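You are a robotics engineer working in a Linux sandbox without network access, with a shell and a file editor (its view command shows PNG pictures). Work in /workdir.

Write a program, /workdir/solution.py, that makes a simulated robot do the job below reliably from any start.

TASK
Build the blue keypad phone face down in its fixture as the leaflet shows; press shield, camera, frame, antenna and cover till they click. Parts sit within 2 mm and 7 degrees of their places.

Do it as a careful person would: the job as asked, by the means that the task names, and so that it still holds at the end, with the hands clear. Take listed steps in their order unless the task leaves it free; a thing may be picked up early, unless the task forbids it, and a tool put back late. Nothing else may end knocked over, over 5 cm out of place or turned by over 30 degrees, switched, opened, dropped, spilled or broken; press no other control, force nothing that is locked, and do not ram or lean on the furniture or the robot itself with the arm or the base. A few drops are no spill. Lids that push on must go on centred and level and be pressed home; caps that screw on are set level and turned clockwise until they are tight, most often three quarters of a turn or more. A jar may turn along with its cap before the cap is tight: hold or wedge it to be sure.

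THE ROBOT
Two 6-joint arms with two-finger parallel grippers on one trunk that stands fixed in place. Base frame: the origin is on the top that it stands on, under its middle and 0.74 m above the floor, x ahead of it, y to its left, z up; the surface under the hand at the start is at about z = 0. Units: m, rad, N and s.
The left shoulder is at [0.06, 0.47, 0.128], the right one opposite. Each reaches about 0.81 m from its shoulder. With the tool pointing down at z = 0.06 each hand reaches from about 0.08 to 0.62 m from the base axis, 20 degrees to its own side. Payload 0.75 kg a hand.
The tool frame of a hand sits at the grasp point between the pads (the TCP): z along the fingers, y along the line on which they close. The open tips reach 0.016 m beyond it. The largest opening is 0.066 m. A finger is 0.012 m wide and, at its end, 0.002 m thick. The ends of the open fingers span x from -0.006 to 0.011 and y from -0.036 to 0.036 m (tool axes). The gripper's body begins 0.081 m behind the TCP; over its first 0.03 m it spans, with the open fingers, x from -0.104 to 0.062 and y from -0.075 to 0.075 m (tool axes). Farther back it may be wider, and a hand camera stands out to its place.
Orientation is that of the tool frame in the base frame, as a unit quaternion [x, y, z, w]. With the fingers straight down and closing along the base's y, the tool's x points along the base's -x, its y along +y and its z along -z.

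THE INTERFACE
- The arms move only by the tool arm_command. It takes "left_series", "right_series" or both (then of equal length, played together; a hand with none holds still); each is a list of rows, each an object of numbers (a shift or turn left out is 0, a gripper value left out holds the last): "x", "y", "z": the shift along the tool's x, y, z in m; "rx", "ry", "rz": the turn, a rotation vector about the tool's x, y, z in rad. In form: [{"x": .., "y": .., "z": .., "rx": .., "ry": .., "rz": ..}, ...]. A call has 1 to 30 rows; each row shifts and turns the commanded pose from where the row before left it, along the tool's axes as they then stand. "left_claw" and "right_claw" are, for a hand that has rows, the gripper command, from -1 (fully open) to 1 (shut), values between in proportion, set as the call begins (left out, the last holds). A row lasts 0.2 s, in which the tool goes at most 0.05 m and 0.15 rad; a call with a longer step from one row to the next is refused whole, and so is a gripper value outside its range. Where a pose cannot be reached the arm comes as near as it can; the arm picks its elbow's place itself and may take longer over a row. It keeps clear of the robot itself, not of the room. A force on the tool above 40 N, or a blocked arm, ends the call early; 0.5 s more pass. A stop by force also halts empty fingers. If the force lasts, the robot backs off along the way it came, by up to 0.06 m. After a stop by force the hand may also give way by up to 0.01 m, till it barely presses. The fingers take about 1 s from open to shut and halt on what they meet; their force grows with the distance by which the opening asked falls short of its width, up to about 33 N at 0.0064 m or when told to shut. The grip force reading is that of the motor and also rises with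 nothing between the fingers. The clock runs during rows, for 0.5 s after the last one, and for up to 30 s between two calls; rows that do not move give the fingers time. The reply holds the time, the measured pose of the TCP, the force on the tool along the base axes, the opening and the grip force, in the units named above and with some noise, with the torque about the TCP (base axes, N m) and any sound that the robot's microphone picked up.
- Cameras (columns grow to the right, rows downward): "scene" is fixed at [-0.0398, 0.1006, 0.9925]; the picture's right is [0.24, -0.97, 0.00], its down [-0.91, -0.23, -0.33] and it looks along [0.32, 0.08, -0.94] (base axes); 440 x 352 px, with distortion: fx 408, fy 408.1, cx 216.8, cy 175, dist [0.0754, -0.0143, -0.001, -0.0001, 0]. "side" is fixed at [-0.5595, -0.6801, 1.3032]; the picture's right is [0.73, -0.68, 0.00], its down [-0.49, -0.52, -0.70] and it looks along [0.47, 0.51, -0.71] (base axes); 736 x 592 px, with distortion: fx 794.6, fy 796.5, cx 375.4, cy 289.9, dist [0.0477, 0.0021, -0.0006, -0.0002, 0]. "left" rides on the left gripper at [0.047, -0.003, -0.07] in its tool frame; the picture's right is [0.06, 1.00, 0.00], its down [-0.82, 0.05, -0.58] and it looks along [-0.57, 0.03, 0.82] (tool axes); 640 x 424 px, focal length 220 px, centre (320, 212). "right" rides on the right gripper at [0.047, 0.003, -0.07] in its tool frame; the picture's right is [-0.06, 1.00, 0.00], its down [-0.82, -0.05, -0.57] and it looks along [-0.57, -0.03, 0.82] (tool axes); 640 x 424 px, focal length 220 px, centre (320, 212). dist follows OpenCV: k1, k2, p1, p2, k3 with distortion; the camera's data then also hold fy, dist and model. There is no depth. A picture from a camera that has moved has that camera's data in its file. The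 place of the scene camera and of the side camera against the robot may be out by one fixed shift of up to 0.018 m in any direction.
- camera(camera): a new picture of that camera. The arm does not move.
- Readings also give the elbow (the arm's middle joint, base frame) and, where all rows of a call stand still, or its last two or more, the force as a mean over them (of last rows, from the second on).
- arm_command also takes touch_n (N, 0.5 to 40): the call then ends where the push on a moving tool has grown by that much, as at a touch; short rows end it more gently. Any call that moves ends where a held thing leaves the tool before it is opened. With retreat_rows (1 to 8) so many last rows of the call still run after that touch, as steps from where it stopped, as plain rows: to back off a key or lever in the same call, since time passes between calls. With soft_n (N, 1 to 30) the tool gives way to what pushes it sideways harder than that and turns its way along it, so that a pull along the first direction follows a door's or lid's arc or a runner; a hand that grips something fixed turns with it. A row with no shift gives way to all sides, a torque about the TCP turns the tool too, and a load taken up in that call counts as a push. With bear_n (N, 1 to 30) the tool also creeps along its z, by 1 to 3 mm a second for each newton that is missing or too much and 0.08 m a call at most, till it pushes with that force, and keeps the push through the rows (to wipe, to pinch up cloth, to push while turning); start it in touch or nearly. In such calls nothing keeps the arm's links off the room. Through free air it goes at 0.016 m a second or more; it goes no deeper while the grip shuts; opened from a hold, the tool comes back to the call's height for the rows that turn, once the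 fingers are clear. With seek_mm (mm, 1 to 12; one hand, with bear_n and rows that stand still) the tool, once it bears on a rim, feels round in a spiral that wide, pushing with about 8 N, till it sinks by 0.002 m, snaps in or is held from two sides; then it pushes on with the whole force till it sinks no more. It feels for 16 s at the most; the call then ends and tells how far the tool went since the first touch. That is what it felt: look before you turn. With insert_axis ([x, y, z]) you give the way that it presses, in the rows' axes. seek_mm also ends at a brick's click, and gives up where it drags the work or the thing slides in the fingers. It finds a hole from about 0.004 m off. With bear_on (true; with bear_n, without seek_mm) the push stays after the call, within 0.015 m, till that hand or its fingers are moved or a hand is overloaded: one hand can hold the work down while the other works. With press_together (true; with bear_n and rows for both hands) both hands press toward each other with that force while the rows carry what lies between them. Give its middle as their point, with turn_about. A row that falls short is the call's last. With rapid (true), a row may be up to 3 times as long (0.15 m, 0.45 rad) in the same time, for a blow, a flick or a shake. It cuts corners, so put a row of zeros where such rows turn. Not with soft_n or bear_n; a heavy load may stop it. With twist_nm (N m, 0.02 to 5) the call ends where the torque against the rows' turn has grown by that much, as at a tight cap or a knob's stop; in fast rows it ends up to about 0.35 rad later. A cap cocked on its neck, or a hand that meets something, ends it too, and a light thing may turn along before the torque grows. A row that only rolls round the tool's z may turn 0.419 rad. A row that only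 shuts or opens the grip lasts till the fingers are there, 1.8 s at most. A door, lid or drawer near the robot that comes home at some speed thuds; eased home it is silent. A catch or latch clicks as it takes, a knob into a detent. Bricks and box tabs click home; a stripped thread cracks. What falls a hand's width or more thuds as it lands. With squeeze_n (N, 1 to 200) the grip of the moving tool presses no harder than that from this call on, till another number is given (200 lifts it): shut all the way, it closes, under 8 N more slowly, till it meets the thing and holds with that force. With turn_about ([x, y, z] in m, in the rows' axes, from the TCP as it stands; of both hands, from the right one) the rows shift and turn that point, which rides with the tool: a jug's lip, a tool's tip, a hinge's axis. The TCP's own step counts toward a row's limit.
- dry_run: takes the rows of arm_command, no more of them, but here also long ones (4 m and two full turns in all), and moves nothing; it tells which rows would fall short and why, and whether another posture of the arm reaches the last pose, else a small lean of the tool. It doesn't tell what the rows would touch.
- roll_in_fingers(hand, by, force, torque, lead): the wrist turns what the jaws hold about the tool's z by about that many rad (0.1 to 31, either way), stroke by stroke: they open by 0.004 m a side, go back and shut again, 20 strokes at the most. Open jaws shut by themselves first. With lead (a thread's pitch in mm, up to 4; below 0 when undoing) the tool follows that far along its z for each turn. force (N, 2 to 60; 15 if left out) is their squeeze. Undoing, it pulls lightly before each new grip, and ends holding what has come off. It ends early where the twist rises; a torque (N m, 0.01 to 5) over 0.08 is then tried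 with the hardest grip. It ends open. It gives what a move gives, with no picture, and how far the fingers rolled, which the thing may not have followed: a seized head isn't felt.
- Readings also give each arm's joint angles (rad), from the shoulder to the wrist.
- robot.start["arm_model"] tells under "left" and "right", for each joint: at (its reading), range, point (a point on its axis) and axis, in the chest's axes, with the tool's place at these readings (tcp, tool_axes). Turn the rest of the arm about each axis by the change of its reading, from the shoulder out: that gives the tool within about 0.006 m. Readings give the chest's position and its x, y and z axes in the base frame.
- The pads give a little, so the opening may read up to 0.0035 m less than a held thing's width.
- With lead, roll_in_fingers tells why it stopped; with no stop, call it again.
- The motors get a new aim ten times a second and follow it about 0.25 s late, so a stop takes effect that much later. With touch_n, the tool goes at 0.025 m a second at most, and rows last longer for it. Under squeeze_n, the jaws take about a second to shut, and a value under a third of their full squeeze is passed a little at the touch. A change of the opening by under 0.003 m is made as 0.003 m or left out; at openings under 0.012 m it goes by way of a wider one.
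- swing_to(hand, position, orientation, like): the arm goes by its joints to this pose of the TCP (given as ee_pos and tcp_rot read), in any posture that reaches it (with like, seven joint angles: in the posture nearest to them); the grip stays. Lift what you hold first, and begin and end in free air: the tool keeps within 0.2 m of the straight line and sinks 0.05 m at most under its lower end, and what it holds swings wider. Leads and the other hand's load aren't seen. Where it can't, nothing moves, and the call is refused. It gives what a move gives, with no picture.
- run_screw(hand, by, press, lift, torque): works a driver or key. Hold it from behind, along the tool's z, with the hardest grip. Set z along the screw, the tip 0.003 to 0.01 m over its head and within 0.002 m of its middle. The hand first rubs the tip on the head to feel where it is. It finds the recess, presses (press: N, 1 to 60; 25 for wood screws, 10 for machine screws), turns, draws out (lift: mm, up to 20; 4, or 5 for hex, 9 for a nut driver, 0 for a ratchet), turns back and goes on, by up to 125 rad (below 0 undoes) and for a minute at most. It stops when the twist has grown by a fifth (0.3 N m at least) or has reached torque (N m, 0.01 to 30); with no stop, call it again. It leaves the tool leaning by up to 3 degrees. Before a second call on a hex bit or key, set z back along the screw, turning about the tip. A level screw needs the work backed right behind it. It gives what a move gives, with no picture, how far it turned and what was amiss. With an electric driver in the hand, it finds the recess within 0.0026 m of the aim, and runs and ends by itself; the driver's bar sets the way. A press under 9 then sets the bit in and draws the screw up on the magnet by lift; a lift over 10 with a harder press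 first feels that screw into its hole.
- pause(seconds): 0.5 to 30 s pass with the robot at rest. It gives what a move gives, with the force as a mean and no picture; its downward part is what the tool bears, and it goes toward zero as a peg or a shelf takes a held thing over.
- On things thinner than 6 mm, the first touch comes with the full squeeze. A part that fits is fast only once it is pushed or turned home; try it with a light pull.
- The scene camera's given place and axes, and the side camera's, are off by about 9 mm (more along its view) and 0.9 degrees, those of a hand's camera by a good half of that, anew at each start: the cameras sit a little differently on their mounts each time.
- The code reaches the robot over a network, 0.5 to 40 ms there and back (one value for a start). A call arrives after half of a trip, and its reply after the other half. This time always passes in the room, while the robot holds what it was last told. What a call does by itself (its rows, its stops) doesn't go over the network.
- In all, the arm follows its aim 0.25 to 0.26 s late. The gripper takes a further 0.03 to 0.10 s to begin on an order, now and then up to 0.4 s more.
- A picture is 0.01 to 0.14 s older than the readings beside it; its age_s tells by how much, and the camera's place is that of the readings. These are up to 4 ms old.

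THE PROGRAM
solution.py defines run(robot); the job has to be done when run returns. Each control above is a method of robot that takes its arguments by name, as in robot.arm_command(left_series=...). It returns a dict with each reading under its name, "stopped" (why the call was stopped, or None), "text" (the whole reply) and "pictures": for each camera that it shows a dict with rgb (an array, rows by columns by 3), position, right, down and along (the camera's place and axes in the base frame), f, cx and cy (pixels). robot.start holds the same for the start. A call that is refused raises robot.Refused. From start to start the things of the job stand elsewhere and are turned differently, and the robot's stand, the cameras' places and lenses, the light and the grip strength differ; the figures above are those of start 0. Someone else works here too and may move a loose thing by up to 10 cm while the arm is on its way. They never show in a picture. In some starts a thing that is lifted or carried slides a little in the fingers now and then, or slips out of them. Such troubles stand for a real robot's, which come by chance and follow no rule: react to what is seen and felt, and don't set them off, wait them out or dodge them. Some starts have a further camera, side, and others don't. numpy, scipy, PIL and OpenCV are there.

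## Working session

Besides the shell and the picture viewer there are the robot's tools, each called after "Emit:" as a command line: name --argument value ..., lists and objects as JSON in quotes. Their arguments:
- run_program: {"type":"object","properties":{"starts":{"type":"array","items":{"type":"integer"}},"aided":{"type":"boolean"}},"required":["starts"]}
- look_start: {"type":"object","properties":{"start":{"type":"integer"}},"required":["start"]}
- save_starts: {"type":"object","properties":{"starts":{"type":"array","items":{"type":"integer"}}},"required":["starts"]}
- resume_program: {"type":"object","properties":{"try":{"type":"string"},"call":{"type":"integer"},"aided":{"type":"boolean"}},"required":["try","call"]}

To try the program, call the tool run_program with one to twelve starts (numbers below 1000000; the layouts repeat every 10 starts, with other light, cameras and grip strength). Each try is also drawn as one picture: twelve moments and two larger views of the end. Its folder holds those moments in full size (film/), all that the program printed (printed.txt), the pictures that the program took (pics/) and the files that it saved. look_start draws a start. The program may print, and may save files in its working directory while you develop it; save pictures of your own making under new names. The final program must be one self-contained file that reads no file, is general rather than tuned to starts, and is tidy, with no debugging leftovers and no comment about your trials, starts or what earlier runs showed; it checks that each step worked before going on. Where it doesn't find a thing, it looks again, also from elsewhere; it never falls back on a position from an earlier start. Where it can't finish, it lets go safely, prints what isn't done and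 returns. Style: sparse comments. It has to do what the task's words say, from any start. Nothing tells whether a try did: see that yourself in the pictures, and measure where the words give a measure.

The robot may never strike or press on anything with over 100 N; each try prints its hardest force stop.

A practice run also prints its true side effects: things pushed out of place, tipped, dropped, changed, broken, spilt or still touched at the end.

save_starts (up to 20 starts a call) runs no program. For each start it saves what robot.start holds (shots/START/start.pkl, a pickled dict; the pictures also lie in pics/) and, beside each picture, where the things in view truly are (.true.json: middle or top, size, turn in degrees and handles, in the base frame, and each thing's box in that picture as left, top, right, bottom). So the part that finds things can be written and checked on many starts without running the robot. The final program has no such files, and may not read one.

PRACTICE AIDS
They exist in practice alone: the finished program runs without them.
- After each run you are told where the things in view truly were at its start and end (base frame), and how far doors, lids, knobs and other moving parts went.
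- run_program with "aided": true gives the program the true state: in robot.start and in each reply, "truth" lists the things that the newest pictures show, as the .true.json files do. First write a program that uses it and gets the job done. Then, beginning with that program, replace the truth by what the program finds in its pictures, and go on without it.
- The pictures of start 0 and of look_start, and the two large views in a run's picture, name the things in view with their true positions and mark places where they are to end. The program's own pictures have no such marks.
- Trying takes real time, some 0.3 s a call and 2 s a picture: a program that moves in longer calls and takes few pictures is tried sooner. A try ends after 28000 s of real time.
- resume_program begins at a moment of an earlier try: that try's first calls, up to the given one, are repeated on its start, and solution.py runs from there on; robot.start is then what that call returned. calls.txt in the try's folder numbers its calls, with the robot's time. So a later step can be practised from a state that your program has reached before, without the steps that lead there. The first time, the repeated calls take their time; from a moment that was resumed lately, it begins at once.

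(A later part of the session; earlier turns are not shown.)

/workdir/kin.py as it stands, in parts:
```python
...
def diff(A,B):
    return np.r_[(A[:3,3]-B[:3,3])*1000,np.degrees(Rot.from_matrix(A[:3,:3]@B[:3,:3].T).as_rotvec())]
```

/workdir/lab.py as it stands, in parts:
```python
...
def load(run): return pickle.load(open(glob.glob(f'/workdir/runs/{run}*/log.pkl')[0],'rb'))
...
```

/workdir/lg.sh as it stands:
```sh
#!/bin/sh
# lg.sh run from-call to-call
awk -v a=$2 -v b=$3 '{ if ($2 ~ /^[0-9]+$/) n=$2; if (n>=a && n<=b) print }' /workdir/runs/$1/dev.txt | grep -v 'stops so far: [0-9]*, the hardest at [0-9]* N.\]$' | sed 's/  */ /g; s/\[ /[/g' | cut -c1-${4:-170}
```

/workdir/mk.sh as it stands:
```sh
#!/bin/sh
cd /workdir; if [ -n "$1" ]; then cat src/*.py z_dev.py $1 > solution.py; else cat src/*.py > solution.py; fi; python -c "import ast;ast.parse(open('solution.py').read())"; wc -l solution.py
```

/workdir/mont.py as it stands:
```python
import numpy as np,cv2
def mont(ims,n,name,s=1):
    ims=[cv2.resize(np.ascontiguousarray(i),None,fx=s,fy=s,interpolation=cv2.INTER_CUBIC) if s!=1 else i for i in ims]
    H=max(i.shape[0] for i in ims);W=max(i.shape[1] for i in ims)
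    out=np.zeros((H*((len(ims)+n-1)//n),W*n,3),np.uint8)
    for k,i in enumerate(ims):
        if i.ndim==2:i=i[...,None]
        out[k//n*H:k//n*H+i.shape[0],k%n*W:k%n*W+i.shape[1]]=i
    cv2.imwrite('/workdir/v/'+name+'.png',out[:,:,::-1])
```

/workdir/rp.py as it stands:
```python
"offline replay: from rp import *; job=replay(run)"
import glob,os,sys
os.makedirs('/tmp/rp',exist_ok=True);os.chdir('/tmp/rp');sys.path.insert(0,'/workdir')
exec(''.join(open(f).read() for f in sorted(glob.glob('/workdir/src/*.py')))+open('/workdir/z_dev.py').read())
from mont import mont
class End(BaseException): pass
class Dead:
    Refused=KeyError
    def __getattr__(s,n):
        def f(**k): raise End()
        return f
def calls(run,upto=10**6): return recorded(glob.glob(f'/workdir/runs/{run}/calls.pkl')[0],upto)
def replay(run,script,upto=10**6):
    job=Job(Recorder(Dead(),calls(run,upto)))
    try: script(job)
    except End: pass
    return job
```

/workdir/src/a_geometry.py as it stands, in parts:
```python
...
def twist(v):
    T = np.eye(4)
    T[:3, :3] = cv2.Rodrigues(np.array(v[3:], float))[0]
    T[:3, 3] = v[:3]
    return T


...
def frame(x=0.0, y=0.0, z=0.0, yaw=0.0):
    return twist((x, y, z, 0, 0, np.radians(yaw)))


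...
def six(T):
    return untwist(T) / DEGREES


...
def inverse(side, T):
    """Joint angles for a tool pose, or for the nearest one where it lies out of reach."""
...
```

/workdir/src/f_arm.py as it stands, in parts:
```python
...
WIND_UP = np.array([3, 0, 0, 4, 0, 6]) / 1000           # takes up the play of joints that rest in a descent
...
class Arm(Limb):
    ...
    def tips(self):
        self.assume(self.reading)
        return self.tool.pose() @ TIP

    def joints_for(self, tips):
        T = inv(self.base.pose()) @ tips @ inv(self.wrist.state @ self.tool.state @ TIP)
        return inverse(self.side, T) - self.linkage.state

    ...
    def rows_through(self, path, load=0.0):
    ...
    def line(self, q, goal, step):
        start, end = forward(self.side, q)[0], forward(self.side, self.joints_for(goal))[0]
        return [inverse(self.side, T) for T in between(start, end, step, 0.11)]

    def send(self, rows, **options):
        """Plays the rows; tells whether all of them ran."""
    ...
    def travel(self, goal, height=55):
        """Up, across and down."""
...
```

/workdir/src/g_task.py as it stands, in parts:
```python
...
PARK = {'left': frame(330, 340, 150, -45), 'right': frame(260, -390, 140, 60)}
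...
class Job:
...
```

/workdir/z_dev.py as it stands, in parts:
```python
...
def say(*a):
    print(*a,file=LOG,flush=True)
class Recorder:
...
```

```bash
cd /workdir && ./lg.sh 014_start2 193 212; cat > t19.py <<'E'
from rp import *
import sys
run,a,b=sys.argv[1],int(sys.argv[2]),int(sys.argv[3]);arm=sys.argv[4] if len(sys.argv)>4 else 'left'
for i,c in enumerate(calls(run,b)):
    if i>=a and c[0]=='arm_command':
        n,k,r=c;print(i,r['time'],len(k.get(arm+'_series',[])),np.array(r[arm+'_ee_pos'])*1000,r[arm+'_force'],r[arm+'_joint angles'],r[arm+'_gripper_width'])
E
python t19.py 014_start0 217 226
```

```text
 go 193 t=274 True [156.68 -63.63 34.18] [0.01 0.32 -3.09 0.26 0.03 -0.03]
 look 194 l stands 0.24/150 microp 0.50/32 earpie 0.85/63 ringer 0.84/106
 tips->part [0.63 0.03 -0.21 -0.57 -0.37 0. ] seat->part [297.12 -152.98 19.99 -0.46 0.23 16.11] open 11.3 F [0.6 -1. -2.3] true [0.74 -3.29 -0.84] -74.0 0
PLACE 194 t=274 ['left', 'microphone', 'front shell', 0.4]
 go 195 t=278 True [304.26 236.92 25.72] [2.21 1.93 1.94 0.45 -0.2 -0.19]
 look 196 l fixt 0.64/441 stands 0.67/64 front 0.61/257 displa 0.77/82 key sh 0.82/114 microp 0.58/35 antenn 0.85/40
 tips->part [0.56 0.03 -0.37 -0.64 0.63 0. ] seat->part [2.09 1.58 17.86 0.43 0.82 -0.02] open 11.3 F [-0.1 -0.3 1.5] true [6.02 -6.29 0.6 ] -90.0 1
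 settle 199 True 3 [0.35 0.71 -0.04 -0.04 0.16 0.03] sag [0.53 -15.27 6.06 1.93 -4.15 0.38]
 look 200 l fixt 0.61/496 stands 0.62/63 front 0.64/185 displa 0.71/90 key sh 0.92/113 microp 0.51/30 antenn 0.81/38
 tips->part [0.54 0.03 -0.46 -0.54 1.4 -0. ] seat->part [0.04 0.15 6.67 0.1 0.91 0.09] open 11.3 F [0.1 0.2 1.3] true [5.49 -6.23 0.77] -90.0 1
 settle 206 False 6 [0.54 0.6 2.21 0.35 -0.34 -0.4 ] sag [6.31 11.12 15.07 5.63 -18.57 1.5 ]
 look 207 l fixt 0.61/510 stands 0.63/57 front 0.65/168 displa 0.70/102 key sh 0.92/111 microp 0.59/34 antenn 0.82/43
 tips->part [0.53 0.03 -0.52 -0.72 1.98 0.01] seat->part [0.07 -0.02 5.1 0.19 0.3 -0.26] open 11.3 F [-2.8 4.5 26.6] true [5.66 -6.19 0.29] -90.0 2
 ! 208 stopped in row 4 (left hand): the force on the tool passed its limit at 40 N (the readings are from after the stop); the commanded pose is now the measured one ['s
 go 208 t=295 False [304.29 236.79 9.1 ] [0.42 0.87 6.57 0.11 0.02 -0.17]
 look 209 l fixt 0.60/515 stands 0.57/55 front 0.63/175 displa 0.70/94 key sh 0.92/109 microp 0.58/34 antenn 0.72/42
 tips->part [0.51 0.04 -0.55 -0.78 2.44 0.01] seat->part [-0.11 0.13 5.32 0.06 0.47 -0.11] open 11.3 F [-0.6 1.4 3.2] true [5.5 -6.37 0.05] -90.0 3
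 grip 210 15.0 ->15.2 0.0
 go 211 t=299 True [305.78 236.14 37.62] [-2.6 -2.48 -9.45 -0.35 0.46 0.44]
 look 212 l fixt 0.62/461 stands 0.68/69 front 0.68/218 displa 0.80/99 key sh 0.91/134 microp 0.70/31 antenn 0.84/45
 tips->part [1.98 1.01 -18.43 -0.45 1.68 -0.33] seat->part [0.14 -0.36 0.01 0.02 0.02 0.04] open 15.2 F [0.5 0.2 -2.2] true [5. -7.07 0.34] -90.0 0
INSTALL 212 t=299 ['earpiece']
PICK 212 t=299 ['left', 'earpiece']
217 305.2 5 [181.9 -69.3  43.4] [1.7, -2.2, 0.9] [1.344, 0.833, 0.0, 0.881, 0.012, 1.457, -0.136] 0.0395
219 307.1 6 [183.1 -69.5  36.7] [0.6, -2.2, 2.2] [1.344, 0.838, 0.0, 0.894, 0.005, 1.438, -0.136] 0.0395
220 308.8 6 [181.8 -68.9  33.6] [-0.1, 3.1, -0.2] [1.344, 0.838, 0.0, 0.902, 0.012, 1.431, -0.131] 0.0395
221 310.5 6 [181.9 -70.4  35.8] [0.9, -1.0, 2.3] [1.346, 0.843, 0.0, 0.89, 0.009, 1.438, -0.129] 0.0395
222 312.3 6 [181.3 -70.8  34.4] [0.4, -0.7, 1.2] [1.346, 0.846, 0.0, 0.887, 0.012, 1.438, -0.133] 0.0395
223 314.0 6 [181.  -68.2  30.4] [-1.8, 5.4, 0.4] [1.346, 0.846, 0.0, 0.899, 0.01, 1.436, -0.127] 0.0395
224 315.7 6 [182.1 -69.3  31. ] [1.1, -4.6, 1.1] [1.344, 0.846, 0.0, 0.899, 0.009, 1.431, -0.131] 0.0395
225 317.0 1 [182.2 -69.1  29.2] [0.0, 0.2, 0.2] [1.344, 0.846, 0.0, 0.904, 0.009, 1.424, -0.131] 0.0294
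226 318.2 3 [184.2 -68.7  49.5] [-0.3, -0.8, -2.7] [1.344, 0.829, 0.0, 0.867, 0.0, 1.477, -0.131] 0.0294
```

```bash
cd /workdir && cat > t20.py <<'E'
from rp import *
import sys,pickle
def rd(r,n):
    T=frame(*np.multiply(r[n+'_ee_pos'],1000));T[:3,:3]=Rotation.from_quat(r[n+'_tcp_rot']).as_matrix();return T
def light(run):
    with open(f'/workdir/runs/{run}/calls.pkl','rb') as f:
        while True:
            try: yield pickle.load(f)
            except EOFError: return
def moves(run):
    C=light(run);st=next(C);cmd={a:rd(st,a) for a in('left','right')};out=[]
    for i,(n,k,r) in enumerate(C,1):
        if n!='arm_command': continue
        for a,side in(('left',1),('right',-1)):
            if a+'_series' in k:
                qs=[inverse(side,cmd[a])]
                for w in k[a+'_series']:
                    cmd[a]=cmd[a]@twist([w.get(c,0)*s for c,s in zip(('x','y','z','rx','ry','rz'),(1000,1000,1000,1,1,1))]);qs.append(inverse(side,cmd[a]))
                out.append(dict(i=i,arm=a,side=side,qs=np.array(qs),q=inverse(side,rd(r,a)),F=np.array(r[a+'_force']),claw=k.get(a+'_claw'),T=rd(r,a),t=r['time']))
                if r['stopped']: cmd[a]=rd(r,a)
    return out
if __name__=='__main__':
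    np.set_printoptions(precision=1)
    M=moves('014_start0')
    for m in M:
        if 212<=m['i']<=226 and m['arm']=='left':
            print(m['i'],'e',(m['qs'][-1]-m['q'])*1000,'F',m['F'])
            for j in (1,2,4): print('     j',j,(m['qs'][:,j]-M[0]['q'][j]*0-[0,.84,.89,0,1.43][j])*1000,'-> %.1f'%((m['q'][j]-[0,.84,.89,0,1.43][j])*1000))
E
python t20.py | tail -40
```

```text
216 e [ 11.3 -19.6   3.7  15.9   2.1   2. ] F [ 0.9 -4.3  1.3]
     j 1 [-18.2 -47.5 -47.5 -23.7 -21.8 -21.8] -> -2.2
     j 2 [  5.1 -20.  -20.    1.1   6.    6. ] -> 2.2
     j 4 [24.  38.1 38.1 27.3 20.5 20.5] -> 18.5
217 e [ 12.1 -14.6   2.5  13.5   1.1   5.6] F [ 1.7 -2.2  0.9]
     j 1 [-21.8 -49.6 -49.6 -25.8 -23.9 -23.9] -> -9.4
     j 2 [  6.  -28.7 -28.7  -7.6  -2.7  -2.7] -> -5.2
     j 4 [20.5 44.7 44.7 33.8 27.1 27.1] -> 25.9
219 e [ 11.8 -16.3  10.   19.9  -5.3   6.4] F [ 0.6 -2.2  2.2]
     j 1 [-23.9 -22.2 -22.2 -20.8 -19.4 -18.  -18. ] -> -1.7
     j 2 [-2.7  3.6  3.6  6.8  9.9 12.9 12.9] -> 2.9
     j 4 [27.1 18.5 18.5 14.   9.5  5.   5. ] -> 10.3
220 e [ 12.8 -12.   -0.9  15.3   2.6   4.8] F [-0.1  3.1 -0.2]
     j 1 [-18.  -41.9 -41.9 -18.5 -17.1 -15.7 -15.7] -> -3.6
     j 2 [12.9 -9.2 -9.2 10.  13.  16.1 16.1] -> 17.0
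     j 4 [ 5.  18.  18.   9.5  5.   0.5  0.5] -> -2.1
221 e [ 11.9 -11.5   4.8  16.1  -0.4   3.2] F [ 0.9 -1.   2.3]
     j 1 [-15.7 -38.  -38.  -14.6 -13.2 -11.8 -11.8] -> -0.2
     j 2 [ 16.1 -17.4 -17.4   1.8   4.8   7.9   7.9] -> 3.1
     j 4 [ 0.5 23.4 23.4 14.9 10.4  5.9  5.9] -> 6.3
222 e [ 10.9 -16.1  13.8  13.8  -5.3   4.5] F [ 0.4 -0.7  1.2]
     j 1 [-11.8 -36.8 -36.8 -13.4 -12.  -10.5 -10.5] -> 5.6
     j 2 [  7.9 -14.5 -14.5   4.7   7.8  10.8  10.8] -> -3.0
     j 4 [ 5.9 22.2 22.2 13.6  9.1  4.7  4.7] -> 9.9
223 e [ 10.5 -19.9   8.7  12.3  -6.    1.4] F [-1.8  5.4  0.4]
     j 1 [-10.5 -40.2 -40.2 -16.8 -15.4 -14.  -14. ] -> 6.0
     j 2 [10.8 -6.7 -6.7 12.5 15.5 18.6 18.6] -> 9.9
     j 4 [ 4.7 18.  18.   9.5  5.   0.5  0.5] -> 6.5
224 e [ 10.3 -22.    5.1  13.8  -0.4   1.9] F [ 1.1 -4.6  1.1]
     j 1 [-14.  -43.9 -43.9 -20.5 -19.1 -17.7 -17.7] -> 4.3
     j 2 [18.6 -9.4 -9.4  9.8 12.9 15.9 15.9] -> 10.8
     j 4 [ 0.5 16.7 16.7  8.1  3.6 -0.8 -0.8] -> -0.4
225 e [ 10.6 -22.7   0.4  13.8   5.    2.2] F [0.  0.2 0.2]
     j 1 [-17.7 -17.7] -> 5.1
     j 2 [15.9 15.9] -> 15.5
     j 4 [-0.8 -0.8] -> -5.8
226 e [ 10.4 -40.4 -14.5  15.1   7.2   0.6] F [-0.3 -0.8 -2.7]
     j 1 [-17.7 -48.5 -54.2 -54.2] -> -13.8
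     j 2 [ 15.9 -17.1 -32.1 -32.1] -> -17.5
     j 4 [-0.8 28.4 50.1 50.1] -> 42.9
```

```bash
cd /workdir && cat > x2.py <<'E'
def run(robot):
    job=Job(Recorder(robot));a=job.left;job.right.travel(PARK['right'],200)
    rng=np.random.default_rng(0)
    for spot in ((170,-70),(310,170)):
        G=frame(*spot,70,-90);a.travel(G);out=(np.array(spot)-(60,470));out=out/norm(out)
        for name,h,r,n in (('v6/3',6,0,3),('v6/1',6,0,1),('v12/1',12,0,1),('v20/2',20,0,2),('v20/5',20,0,5),('in6/2',6,-6,2),('out6/2',6,6,2),('in8/1',8,-8,1)):
            A=[];B=[]
            for k in range(8):
                g=frame(*rng.uniform(-1,1,3))@G
                top=frame(*(out*r),h)@g;above=a.joints_for(top)
                way=[above-WIND_UP,above]+a.line(above,g,norm([h,r])/n+.01)
                a.send(a.rows_through(way)+[{}]);A.append(six(inv(g)@a.tips()))
                if k%2: a.send([{}]*3);B.append(six(inv(g)@a.tips())-A[-1])
            say(spot,name,'mean',np.mean(A,0)[:3],'sd',np.std(A,0,ddof=1),'later',np.abs(B).max(0)[:3])
E
./mk.sh x2.py
```

```text
1180 solution.py
```

Emit:
run_program --starts '[0,7]' --aided true

```text
start 0: the program ran to its end; ended at 281 s after 195 calls; force stops 0; side effects: none; picture: runs/015_start0/film.png
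truly, at the start (base frame, m): front shell middle [0.216, 0.339, 0.018], turned -75.0 degrees; green main board middle [0.298, 0.358, 0.015], turned -79.0 degrees; display module middle [0.109, 0.008, 0.015], turned -88.0 degrees; key sheet middle [0.108, -0.084, 0.016], turned -94.0 degrees; earpiece middle [0.178, 0.021, 0.015], turned -91.0 degrees; microphone middle [0.177, -0.023, 0.015], turned -91.0 degrees; ringer speaker middle [0.238, 0.016, 0.016], turned -91.0 degrees; vibration motor middle [0.237, -0.04, 0.016], turned -91.0 degrees; torch lamp middle [0.236, -0.09, 0.016], turned -91.0 degrees; white battery middle [0.306, -0.073, 0.016], turned -88.0 degrees; shield can middle [0.176, -0.073, 0.015], turned -87.0 degrees; camera module middle [0.175, -0.121, 0.018], turned -91.0 degrees; inner frame middle [0.38, 0.377, 0.011], turned -76.0 degrees; antenna block middle [0.308, 0.015, 0.016], turned -94.0 degrees; back cover middle [0.462, 0.396, 0.011], turned -78.0 degrees; parts board middle [0.211, -0.045, 0.007], turned -91.0 degrees
truly, at the end (base frame, m): front shell middle [0.216, 0.339, 0.018], turned -75.0 degrees; green main board middle [0.298, 0.358, 0.015], turned -79.0 degrees; display module middle [0.109, 0.008, 0.015], turned -88.0 degrees; key sheet middle [0.108, -0.084, 0.016], turned -94.0 degrees; earpiece middle [0.178, 0.021, 0.015], turned -91.0 degrees; microphone middle [0.177, -0.023, 0.015], turned -91.0 degrees; ringer speaker middle [0.238, 0.016, 0.016], turned -91.0 degrees; vibration motor middle [0.237, -0.04, 0.016], turned -91.0 degrees; torch lamp middle [0.236, -0.09, 0.016], turned -91.0 degrees; white battery middle [0.306, -0.073, 0.016], turned -88.0 degrees; shield can middle [0.176, -0.073, 0.015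], turned -87.0 degrees; camera module middle [0.175, -0.121, 0.018], turned -91.0 degrees; inner frame middle [0.38, 0.377, 0.011], turned -76.0 degrees; antenna block middle [0.308, 0.015, 0.016], turned -94.0 degrees; back cover middle [0.462, 0.396, 0.011], turned -78.0 degrees; brown mailer left wall top middle [0.308, -0.387, 0.002], turned to 0.0 degrees (shut 90.0, open 0.0)
truly, parts that move: brown mailer left wall top turns from 90 (shut) to 0 (open) degrees: 0 at the start, 0 to 0 on the way, 0 at the end

start 7: the program ran to its end; ended at 282 s after 195 calls; force stops 0; side effects: none; picture: runs/015_start7/film.png
truly, at the start (base frame, m): front shell middle [0.22, 0.421, 0.018], turned -89.0 degrees; green main board middle [0.304, 0.42, 0.015], turned -93.0 degrees; display module middle [0.179, -0.046, 0.015], turned -90.0 degrees; key sheet middle [0.174, -0.138, 0.016], turned -96.0 degrees; earpiece middle [0.248, -0.036, 0.015], turned -93.0 degrees; microphone middle [0.245, -0.08, 0.015], turned -93.0 degrees; ringer speaker middle [0.307, -0.043, 0.016], turned -93.0 degrees; vibration motor middle [0.304, -0.099, 0.016], turned -93.0 degrees; torch lamp middle [0.302, -0.149, 0.016], turned -93.0 degrees; white battery middle [0.373, -0.135, 0.016], turned -90.0 degrees; shield can middle [0.243, -0.13, 0.015], turned -89.0 degrees; camera module middle [0.24, -0.178, 0.018], turned -93.0 degrees; inner frame middle [0.388, 0.419, 0.011], turned -90.0 degrees; antenna block middle [0.377, -0.047, 0.016], turned -96.0 degrees; back cover middle [0.472, 0.418, 0.011], turned -92.0 degrees; parts board middle [0.278, -0.104, 0.007], turned -93.0 degrees
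truly, at the end (base frame, m): front shell middle [0.22, 0.421, 0.018], turned -89.0 degrees; green main board middle [0.304, 0.42, 0.015], turned -93.0 degrees; display module middle [0.179, -0.046, 0.015], turned -90.0 degrees; key sheet middle [0.174, -0.138, 0.016], turned -96.0 degrees; earpiece middle [0.248, -0.036, 0.015], turned -93.0 degrees; microphone middle [0.245, -0.08, 0.015], turned -93.0 degrees; ringer speaker middle [0.307, -0.043, 0.016], turned -93.0 degrees; vibration motor middle [0.304, -0.099, 0.016], turned -93.0 degrees; torch lamp middle [0.302, -0.149, 0.016], turned -93.0 degrees; white battery middle [0.373, -0.135, 0.016], turned -90.0 degrees; shield can middle [0.243, -0.13, 0.015], turned -89.0 degrees; camera module middle [0.24, -0.178, 0.018], turned -93.0 degrees; inner frame middle [0.388, 0.419, 0.011], turned -90.0 degrees; antenna block middle [0.377, -0.047, 0.016], turned -96.0 degrees; back cover middle [0.472, 0.418, 0.011], turned -92.0 degrees; brown mailer left wall top middle [0.308, -0.387, 0.002], turned to 0.0 degrees (shut 90.0, open 0.0)
truly, parts that move: brown mailer left wall top turns from 90 (shut) to 0 (open) degrees: 0 at the start, 0 to 0 on the way, 0 at the end
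```

```bash
cd /workdir && grep -h mean runs/015_*/dev.txt | sed 's/  */ /g'
```

```text
(170, -70) v6/3 mean [-0.92 0.83 -5.91] sd [0.69 0.66 1.28 0.11 0.11 0.1 ] later [0.1 0.2 0.3]
(170, -70) v6/1 mean [-1.06 0.21 -5.91] sd [0.58 0.57 1.75 0.1 0.17 0.1 ] later [0.1 0.1 0.4]
(170, -70) v12/1 mean [-1.73 0.56 -8.12] sd [0.84 0.49 3.12 0.06 0.24 0.16] later [0.1 0.12 0.3 ]
(170, -70) v20/2 mean [-1.11 0.19 -5.55] sd [1.06 0.63 2.65 0.12 0.21 0.08] later [0.67 0.12 0.88]
(170, -70) v20/5 mean [-1.47 1.47 -6.65] sd [0.62 0.54 2.05 0.07 0.16 0.09] later [0.14 0.1 0.3 ]
(170, -70) in6/2 mean [-1.57 2.62 -3.72] sd [0.85 0.82 0.53 0.11 0.11 0.08] later [0.2 0.1 0.1]
(170, -70) out6/2 mean [-1.7 2.54 -8.08] sd [0.39 0.78 0.46 0.09 0.13 0.22] later [0.1 0.1 0.2]
(170, -70) in8/1 mean [-1.08 2.78 -3.26] sd [0.7 0.46 0.63 0.08 0.12 0.03] later [0.26 0.1 0.21]
(310, 170) v6/3 mean [ 0.36 1.4 -0.67] sd [0.43 0.68 0.75 0.13 0.14 0.13] later [0.12 0.22 0.3 ]
(310, 170) v6/1 mean [ 0.54 1.54 -0.42] sd [0.61 0.83 0.93 0.12 0.15 0.07] later [0.49 0.74 0.48]
(310, 170) v12/1 mean [ 0.37 1.85 -0.45] sd [0.62 0.29 0.58 0.1 0.11 0.11] later [0.1 0.22 0.4 ]
(310, 170) v20/2 mean [ 1.11 1.05 -0.53] sd [0.69 1.23 0.72 0.07 0.06 0.12] later [0.12 0.2 0.2 ]
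(310, 170) v20/5 mean [ 0.45 0.92 -0.98] sd [0.9 0.41 0.38 0.1 0.08 0.13] later [0.14 0.1 0.3 ]
(310, 170) in6/2 mean [-0.33 2.35 -0.9 ] sd [0.45 0.47 0.68 0.09 0.08 0.14] later [0.5 0.3 0.2]
(310, 170) out6/2 mean [-0.45 2.35 -0.49] sd [0.49 0.65 0.4 0.12 0.08 0.11] later [0.1 0.2 0.1]
(310, 170) in8/1 mean [-0.61 1.37 -0.89] sd [0.75 0.63 0.49 0.08 0.12 0.1 ] later [0.7 0.54 0.2 ]
(170, -70) v6/3 mean [-0.57 0.15 -3.77] sd [0.34 0.48 1.35 0.09 0.13 0.14] later [0.1 0.1 0.4]
(170, -70) v6/1 mean [-0.22 -0.39 -4.52] sd [0.84 0.46 2.48 0.11 0.24 0.08] later [0.14 0.1 0.3 ]
(170, -70) v12/1 mean [-0.17 0.3 -3.1 ] sd [0.81 0.53 1.43 0.15 0.14 0.2 ] later [0.22 0.22 0.39]
(170, -70) v20/2 mean [-0.85 -0.24 -5.56] sd [1.44 0.67 3.58 0.09 0.32 0.09] later [0.34 0.5 0.6 ]
(170, -70) v20/5 mean [-0.19 1.02 -3.81] sd [0.4 0.78 1.24 0.03 0.09 0.08] later [1.34 0.3 2.49]
(170, -70) in6/2 mean [-0.46 0.59 -2.75] sd [0.56 0.57 0.4 0.08 0.12 0.06] later [0.2 0.1 0.1]
(170, -70) out6/2 mean [-0.94 -0.01 -7. ] sd [0.41 0.87 0.33 0.09 0.1 0.06] later [0.1 0.1 0.2]
(170, -70) in8/1 mean [-0.9 -0.08 -2.89] sd [1. 0.84 0.39 0.13 0.11 0.19] later [0.8 0.1 0.4]
(310, 170) v6/3 mean [ 0.19 -0.38 -1.66] sd [0.36 0.41 0.49 0.07 0.12 0.14] later [0.1 0.22 0.4 ]
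(310, 170) v6/1 mean [ 0.64 -1.4 -1.6 ] sd [0.42 0.95 0.6 0.21 0.1 0.15] later [0.14 0.1 0.3 ]
(310, 170) v12/1 mean [ 0.65 -0.35 -2.02] sd [0.78 0.32 0.65 0.14 0.09 0.14] later [0.14 0.2 0.2 ]
(310, 170) v20/2 mean [ 0.08 -0.14 -2.32] sd [0.35 0.93 0.83 0.2 0.15 0.16] later [0.1 0.24 0.7 ]
(310, 170) v20/5 mean [ 0.69 -1.08 -2.99] sd [0.6 0.66 0.63 0.1 0.11 0.1 ] later [0.1 0.2 0.3]
(310, 170) in6/2 mean [ 0.86 -1.32 -3.11] sd [0.61 0.56 0.57 0.08 0.1 0.11] later [0.3 0.2 0.1]
(310, 170) out6/2 mean [ 0.9 -2.21 -3.04] sd [0.69 0.37 0.36 0.06 0.17 0.18] later [0.34 0.2 0.1 ]
(310, 170) in8/1 mean [ 0.84 -2.83 -3.55] sd [0.52 0.8 0.53 0.07 0.1 0.12] later [0.4 0.3 0.3]
```

```bash
cd /workdir && cat > x2.py <<'E'
def run(robot):
    job=Job(Recorder(robot));a=job.left;job.right.travel(PARK['right'],200)
    rng=np.random.default_rng(0)
    for spot in ((170,-70),(310,170)):
        G=frame(*spot,70,-90);a.travel(G);out=(np.array(spot)-(60,470));out=np.r_[out/norm(out),0];tan=np.cross((0,0,1),out)
        for h,r,fo,fl,n in ((6,0,1.6,0,2),(6,0,1.6,1,2),(6,0,1.6,-1,2),(6,0,1.6,2.2,2),(6,0,2.5,1.5,3),(6,0,-1.6,1.5,2),(6,5,0,1.5,2),(6,3,1,2,3)):
            A=[]
            for k in range(10):
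                g=frame(*rng.uniform(-1,1,3))@G
                top=frame(*(out*r)[:2],h)@g;top[:3,:3]=twist((0,0,0,*np.radians(fo*tan+fl*out)))[:3,:3]@top[:3,:3]
                qa,qb=a.joints_for(top),a.joints_for(g)
                way=[qa]+[qa+(qb-qa)*(i+1)/n for i in range(n)]
                rows=a.rows_through(way[:1])+[{}]+a.rows_through(way[1:])
                a.send(rows+[{}]);A.append(six(inv(g)@a.tips()))
            say(spot,(h,r,fo,fl,n),'mean',np.mean(A,0)[:3],'sd',np.std(A,0,ddof=1),np.round((qb-qa)*1000))
E
./mk.sh x2.py
```

```text
1181 solution.py
```

Emit:
run_program --starts '[0,7]' --aided true

```text
start 0: the program ran to its end; ended at 263 s after 163 calls; force stops 0; side effects: none; picture: runs/016_start0/film.png
truly, at the start (base frame, m): front shell middle [0.216, 0.339, 0.018], turned -75.0 degrees; green main board middle [0.298, 0.358, 0.015], turned -79.0 degrees; display module middle [0.109, 0.008, 0.015], turned -88.0 degrees; key sheet middle [0.108, -0.084, 0.016], turned -94.0 degrees; earpiece middle [0.178, 0.021, 0.015], turned -91.0 degrees; microphone middle [0.177, -0.023, 0.015], turned -91.0 degrees; ringer speaker middle [0.238, 0.016, 0.016], turned -91.0 degrees; vibration motor middle [0.237, -0.04, 0.016], turned -91.0 degrees; torch lamp middle [0.236, -0.09, 0.016], turned -91.0 degrees; white battery middle [0.306, -0.073, 0.016], turned -88.0 degrees; shield can middle [0.176, -0.073, 0.015], turned -87.0 degrees; camera module middle [0.175, -0.121, 0.018], turned -91.0 degrees; inner frame middle [0.38, 0.377, 0.011], turned -76.0 degrees; antenna block middle [0.308, 0.015, 0.016], turned -94.0 degrees; back cover middle [0.462, 0.396, 0.011], turned -78.0 degrees; parts board middle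 [0.211, -0.045, 0.007], turned -91.0 degrees
truly, at the end (base frame, m): front shell middle [0.216, 0.339, 0.018], turned -75.0 degrees; green main board middle [0.298, 0.358, 0.015], turned -79.0 degrees; display module middle [0.109, 0.008, 0.015], turned -88.0 degrees; key sheet middle [0.108, -0.084, 0.016], turned -94.0 degrees; earpiece middle [0.178, 0.021, 0.015], turned -91.0 degrees; microphone middle [0.177, -0.023, 0.015], turned -91.0 degrees; ringer speaker middle [0.238, 0.016, 0.016], turned -91.0 degrees; vibration motor middle [0.237, -0.04, 0.016], turned -91.0 degrees; torch lamp middle [0.236, -0.09, 0.016], turned -91.0 degrees; white battery middle [0.306, -0.073, 0.016], turned -88.0 degrees; shield can middle [0.176, -0.073, 0.015], turned -87.0 degrees; camera module middle [0.175, -0.121, 0.018], turned -91.0 degrees; inner frame middle [0.38, 0.377, 0.011], turned -76.0 degrees; antenna block middle [0.308, 0.015, 0.016], turned -94.0 degrees; back cover middle [0.462, 0.396, 0.011], turned -78.0 degrees; brown mailer left wall top middle [0.308, -0.387, 0.002], turned to 0.0 degrees (shut 90.0, open 0.0)
truly, parts that move: brown mailer left wall top turns from 90 (shut) to 0 (open) degrees: 0 at the start, 0 to 0 on the way, 0 at the end

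start 7: the program ran to its end; ended at 263 s after 163 calls; force stops 0; side effects: none; picture: runs/016_start7/film.png
truly, at the start (base frame, m): front shell middle [0.22, 0.421, 0.018], turned -89.0 degrees; green main board middle [0.304, 0.42, 0.015], turned -93.0 degrees; display module middle [0.179, -0.046, 0.015], turned -90.0 degrees; key sheet middle [0.174, -0.138, 0.016], turned -96.0 degrees; earpiece middle [0.248, -0.036, 0.015], turned -93.0 degrees; microphone middle [0.245, -0.08, 0.015], turned -93.0 degrees; ringer speaker middle [0.307, -0.043, 0.016], turned -93.0 degrees; vibration motor middle [0.304, -0.099, 0.016], turned -93.0 degrees; torch lamp middle [0.302, -0.149, 0.016], turned -93.0 degrees; white battery middle [0.373, -0.135, 0.016], turned -90.0 degrees; shield can middle [0.243, -0.13, 0.015], turned -89.0 degrees; camera module middle [0.24, -0.178, 0.018], turned -93.0 degrees; inner frame middle [0.388, 0.419, 0.011], turned -90.0 degrees; antenna block middle [0.377, -0.047, 0.016], turned -96.0 degrees; back cover middle [0.472, 0.418, 0.011], turned -92.0 degrees; parts board middle [0.278, -0.104, 0.007], turned -93.0 degrees
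truly, at the end (base frame, m): front shell middle [0.22, 0.421, 0.018], turned -89.0 degrees; green main board middle [0.304, 0.42, 0.015], turned -93.0 degrees; display module middle [0.179, -0.046, 0.015], turned -90.0 degrees; key sheet middle [0.174, -0.138, 0.016], turned -96.0 degrees; earpiece middle [0.248, -0.036, 0.015], turned -93.0 degrees; microphone middle [0.245, -0.08, 0.015], turned -93.0 degrees; ringer speaker middle [0.307, -0.043, 0.016], turned -93.0 degrees; vibration motor middle [0.304, -0.099, 0.016], turned -93.0 degrees; torch lamp middle [0.302, -0.149, 0.016], turned -93.0 degrees; white battery middle [0.373, -0.135, 0.016], turned -90.0 degrees; shield can middle [0.243, -0.13, 0.015], turned -89.0 degrees; camera module middle [0.24, -0.178, 0.018], turned -93.0 degrees; inner frame middle [0.388, 0.419, 0.011], turned -90.0 degrees; antenna block middle [0.377, -0.047, 0.016], turned -96.0 degrees; back cover middle [0.472, 0.418, 0.011], turned -92.0 degrees; brown mailer left wall top middle [0.308, -0.387, 0.002], turned to 0.0 degrees (shut 90.0, open 0.0)
truly, parts that move: brown mailer left wall top turns from 90 (shut) to 0 (open) degrees: 0 at the start, 0 to 0 on the way, 0 at the end
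```

```bash
cd /workdir && grep -h mean runs/016_*/dev.txt | sed 's/  */ /g'
```

```text
(170, -70) (6, 0, 1.6, 0, 2) mean [-1.52 3.02 -7.88] sd [0.7 0.41 0.48 0.1 0.11 0.11] [ -0. -35. 85. 0. -77. -0.]
(170, -70) (6, 0, 1.6, 1, 2) mean [-0.94 1.65 -7.53] sd [0.27 0.44 0.44 0.12 0.14 0.08] [ -7. -35. 85. 17. -78. -6.]
(170, -70) (6, 0, 1.6, -1, 2) mean [-1.17 3.01 -7.81] sd [0.27 0.63 0.46 0.13 0.13 0.08] [ 7. -36. 86. -17. -78. 6.]
(170, -70) (6, 0, 1.6, 2.2, 2) mean [-0.22 1.92 -7.03] sd [0.19 0.53 0.47 0.16 0.11 0.07] [-15. -35. 83. 38. -77. -14.]
(170, -70) (6, 0, 2.5, 1.5, 3) mean [-0.23 1.58 -7.04] sd [0.31 0.47 0.43 0.14 0.1 0.1 ] [ -10. -58. 127. 26. -113. -9.]
(170, -70) (6, 0, -1.6, 1.5, 2) mean [-0.19 2.31 -2.07] sd [0.49 0.65 0.44 0.13 0.16 0.09] [-10. 34. -42. 27. 36. -12.]
(170, -70) (6, 5, 0, 1.5, 2) mean [-0.1 2.2 -6.57] sd [0.41 0.39 0.39 0.11 0.06 0.09] [-10. -29. 74. 26. -45. -10.]
(170, -70) (6, 3, 1, 2, 3) mean [-0.15 1.3 -5.87] sd [0.43 0.56 0.32 0.09 0.13 0.08] [-13. -41. 95. 35. -72. -12.]
(310, 170) (6, 0, 1.6, 0, 2) mean [1.66 0.86 2.86] sd [0.72 0.91 0.47 0.08 0.08 0.06] [ 0. -10. 36. -0. -54. 0.]
(310, 170) (6, 0, 1.6, 1, 2) mean [ 2.21 -0.18 2.99] sd [0.29 0.38 0.31 0.1 0.09 0.13] [ -9. -11. 36. 18. -54. -16.]
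(310, 170) (6, 0, 1.6, -1, 2) mean [1.53 1.28 2.56] sd [0.41 0.25 0.53 0.15 0.09 0.15] [ 9. -10. 36. -19. -54. 17.]
(310, 170) (6, 0, 1.6, 2.2, 2) mean [2.67 0.83 2.49] sd [0.36 0.27 0.4 0.18 0.05 0.08] [-21. -11. 36. 40. -54. -36.]
(310, 170) (6, 0, 2.5, 1.5, 3) mean [3.06 0.79 2.83] sd [0.48 0.56 0.4 0.07 0.14 0.13] [-14. -21. 51. 27. -74. -24.]
(310, 170) (6, 0, -1.6, 1.5, 2) mean [3.52 0.81 2.59] sd [0.35 0.63 0.3 0.1 0.13 0.15] [-15. 26. -15. 30. 17. -27.]
(310, 170) (6, 5, 0, 1.5, 2) mean [3.2 0.82 2.68] sd [0.51 0.36 0.42 0.13 0.15 0.07] [-14. -7. 32. 28. -25. -25.]
(310, 170) (6, 3, 1, 2, 3) mean [2.59 0.67 2.24] sd [0.33 0.29 0.43 0.11 0.14 0.18] [-19. -13. 40. 37. -45. -33.]
(170, -70) (6, 0, 1.6, 0, 2) mean [-0.24 -0.38 -5.12] sd [0.22 0.47 0.4 0.04 0.1 0.32] [ -0. -35. 85. 0. -77. -0.]
(170, -70) (6, 0, 1.6, 1, 2) mean [ 0.14 -0.62 -5.09] sd [0.55 0.43 0.44 0.1 0.18 0.11] [ -7. -35. 85. 17. -78. -6.]
(170, -70) (6, 0, 1.6, -1, 2) mean [-0.02 2.37 -5.42] sd [0.37 0.32 0.56 0.1 0.12 0.13] [ 7. -36. 86. -17. -78. 6.]
(170, -70) (6, 0, 1.6, 2.2, 2) mean [ 0.22 -0.11 -5.81] sd [0.61 0.42 0.52 0.18 0.13 0.1 ] [-15. -35. 83. 38. -77. -14.]
(170, -70) (6, 0, 2.5, 1.5, 3) mean [-0.03 -0.67 -5.98] sd [0.46 0.53 0.56 0.15 0.16 0.07] [ -10. -58. 127. 26. -113. -9.]
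(170, -70) (6, 0, -1.6, 1.5, 2) mean [ 0.77 -0.39 -1.19] sd [0.58 0.36 0.63 0.09 0.07 0.09] [-10. 34. -42. 27. 36. -12.]
(170, -70) (6, 5, 0, 1.5, 2) mean [ 0.26 -0.15 -5.86] sd [0.73 0.44 0.43 0.09 0.14 0.12] [-10. -29. 74. 26. -45. -10.]
(170, -70) (6, 3, 1, 2, 3) mean [ 0.02 -0.17 -6.45] sd [0.52 0.33 0.34 0.09 0.07 0.15] [-13. -41. 95. 35. -72. -12.]
(310, 170) (6, 0, 1.6, 0, 2) mean [ 0.95 0.18 -0.23] sd [0.68 0.47 0.47 0.09 0.1 0.2 ] [ 0. -10. 36. -0. -54. 0.]
(310, 170) (6, 0, 1.6, 1, 2) mean [ 1.17 -0.22 -0.39] sd [0.31 0.2 0.5 0.09 0.13 0.11] [ -9. -11. 36. 18. -54. -16.]
(310, 170) (6, 0, 1.6, -1, 2) mean [-0.36 1.44 -0.38] sd [0.5 0.39 0.32 0.12 0.08 0.09] [ 9. -10. 36. -19. -54. 17.]
(310, 170) (6, 0, 1.6, 2.2, 2) mean [ 1.21 -0.29 -0.33] sd [0.37 0.43 0.46 0.13 0.09 0.12] [-21. -11. 36. 40. -54. -36.]
(310, 170) (6, 0, 2.5, 1.5, 3) mean [ 1.48 -0.27 -0.52] sd [0.37 0.5 0.39 0.08 0.1 0.17] [-14. -21. 51. 27. -74. -24.]
(310, 170) (6, 0, -1.6, 1.5, 2) mean [ 1.52 0.01 -0.38] sd [0.6 0.6 0.39 0.1 0.05 0.07] [-15. 26. -15. 30. 17. -27.]
(310, 170) (6, 5, 0, 1.5, 2) mean [ 2.13 -0.22 0.03] sd [0.6 0.52 0.35 0.1 0.11 0.17] [-14. -7. 32. 28. -25. -25.]
(310, 170) (6, 3, 1, 2, 3) mean [ 2.45 -0.83 0.22] sd [0.45 0.61 0.44 0.1 0.07 0.15] [-19. -13. 40. 37. -45. -33.]
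```

```bash
cd /workdir && cat > t21.py <<'E'
from t20 import *
np.set_printoptions(precision=1)
for run in ('014_start0','014_start2','014_start7'):
  M=moves(run)
  for arm in('left','right'):
    X=[];E=[];
    for m in M:
        if m['arm']!=arm or m['claw'] is not None or abs(m['F'][2])>5: continue
        qs=m['qs'];d=np.diff(qs,axis=0)
        s=np.array([np.sign(next((x for x in d[::-1,j] if abs(x)>3e-4),0)) for j in range(6)])
        if np.abs(qs[-1]-qs[0]).max()<0.15 and len(qs)>8: continue
        q=m['q'];r=np.hypot(m['T'][0,3]-60,m['T'][1,3]-470*m['side'])
        X.append(np.r_[1,(r-400)/100,q[0],s]);E.append((qs[-1]-q)*1000)
    X=np.array(X);E=np.array(E);print(run,arm,len(X))
    for j in range(6):
        A=np.c_[X[:,:2],X[:,3+j],X[:,3+j]*X[:,1]];c=np.linalg.lstsq(A,E[:,j],rcond=None)[0]
        print('   j',j,'const, per100mm, play, play/100mm',c,'res %.1f'%np.std(E[:,j]-A@c))
E
python t21.py
```

```text
014_start0 left 338
   j 0 const, per100mm, play, play/100mm [13.4  1.2  0.7 -1.4] res 6.9
   j 1 const, per100mm, play, play/100mm [-14.7  -7.3   9.7   3.1] res 5.2
   j 2 const, per100mm, play, play/100mm [-2.3 -3.1  5.7  0.4] res 6.7
   j 3 const, per100mm, play, play/100mm [ 7.9  3.   2.2 -1.1] res 5.2
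   j 4 const, per100mm, play, play/100mm [ 4.1 -0.5  1.7 -0.5] res 5.3
   j 5 const, per100mm, play, play/100mm [ 2.7  1.1  3.8 -1.7] res 9.3
014_start0 right 51
   j 0 const, per100mm, play, play/100mm [ 2.4 -1.3  1.7  2.8] res 3.2
   j 1 const, per100mm, play, play/100mm [ 0.2 -4.6 10.4  2.3] res 3.3
   j 2 const, per100mm, play, play/100mm [-7.4  1.7  9.9 -0.7] res 4.8
   j 3 const, per100mm, play, play/100mm [0.3 7.4 0.4 0. ] res 5.0
   j 4 const, per100mm, play, play/100mm [ 5.1 -1.8  3.   0.1] res 4.2
   j 5 const, per100mm, play, play/100mm [ 3.8 -3.4  1.4  2.1] res 4.5
014_start2 left 352
   j 0 const, per100mm, play, play/100mm [ 4.  -1.4  1.8  0.1] res 3.5
   j 1 const, per100mm, play, play/100mm [-6.6 -2.8  9.7  2.5] res 9.1
   j 2 const, per100mm, play, play/100mm [-2.6 -1.9  6.6 -0.6] res 8.4
   j 3 const, per100mm, play, play/100mm [-4.5  3.2  0.9  1.4] res 9.8
   j 4 const, per100mm, play, play/100mm [ 1.8 -0.   2.1 -0.3] res 6.4
   j 5 const, per100mm, play, play/100mm [ 6.5 -3.2  2.2  0.4] res 6.5
014_start2 right 94
   j 0 const, per100mm, play, play/100mm [-2.4 -5.7  2.4  2.7] res 3.0
   j 1 const, per100mm, play, play/100mm [ 4.5 -4.2 10.3  2.3] res 3.3
   j 2 const, per100mm, play, play/100mm [-12.7   0.3   8.1  -2.4] res 5.4
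   j 3 const, per100mm, play, play/100mm [-2.9  3.4  0.9 -3.4] res 6.4
   j 4 const, per100mm, play, play/100mm [ 7.1 -2.4  1.1  1.2] res 3.5
   j 5 const, per100mm, play, play/100mm [ 0.8 -3.3  2.3  6.2] res 3.9
014_start7 left 149
   j 0 const, per100mm, play, play/100mm [-2.1  1.8  2.7 -0.6] res 3.2
   j 1 const, per100mm, play, play/100mm [-12.4  -8.   10.3   1.9] res 4.5
   j 2 const, per100mm, play, play/100mm [ 1.6  2.8  7.2 -0.2] res 5.9
   j 3 const, per100mm, play, play/100mm [6.5 4.  1.8 0.2] res 3.4
   j 4 const, per100mm, play, play/100mm [ 0.3 -2.9  1.7 -0.1] res 4.2
   j 5 const, per100mm, play, play/100mm [-4.9 -0.1  3.   1.3] res 4.8
014_start7 right 46
   j 0 const, per100mm, play, play/100mm [ 0.  -2.7  0.7  3.2] res 2.3
   j 1 const, per100mm, play, play/100mm [ 2.4 -5.1 10.4  2.8] res 2.8
   j 2 const, per100mm, play, play/100mm [-4.5  3.5  7.1 -3. ] res 3.3
   j 3 const, per100mm, play, play/100mm [ 5.5 -1.8 -2.7 11.4] res 3.7
   j 4 const, per100mm, play, play/100mm [ 1.5 -2.1  1.6 -0.9] res 3.8
   j 5 const, per100mm, play, play/100mm [-1.6 -4.9  2.9  2.5] res 4.8
```

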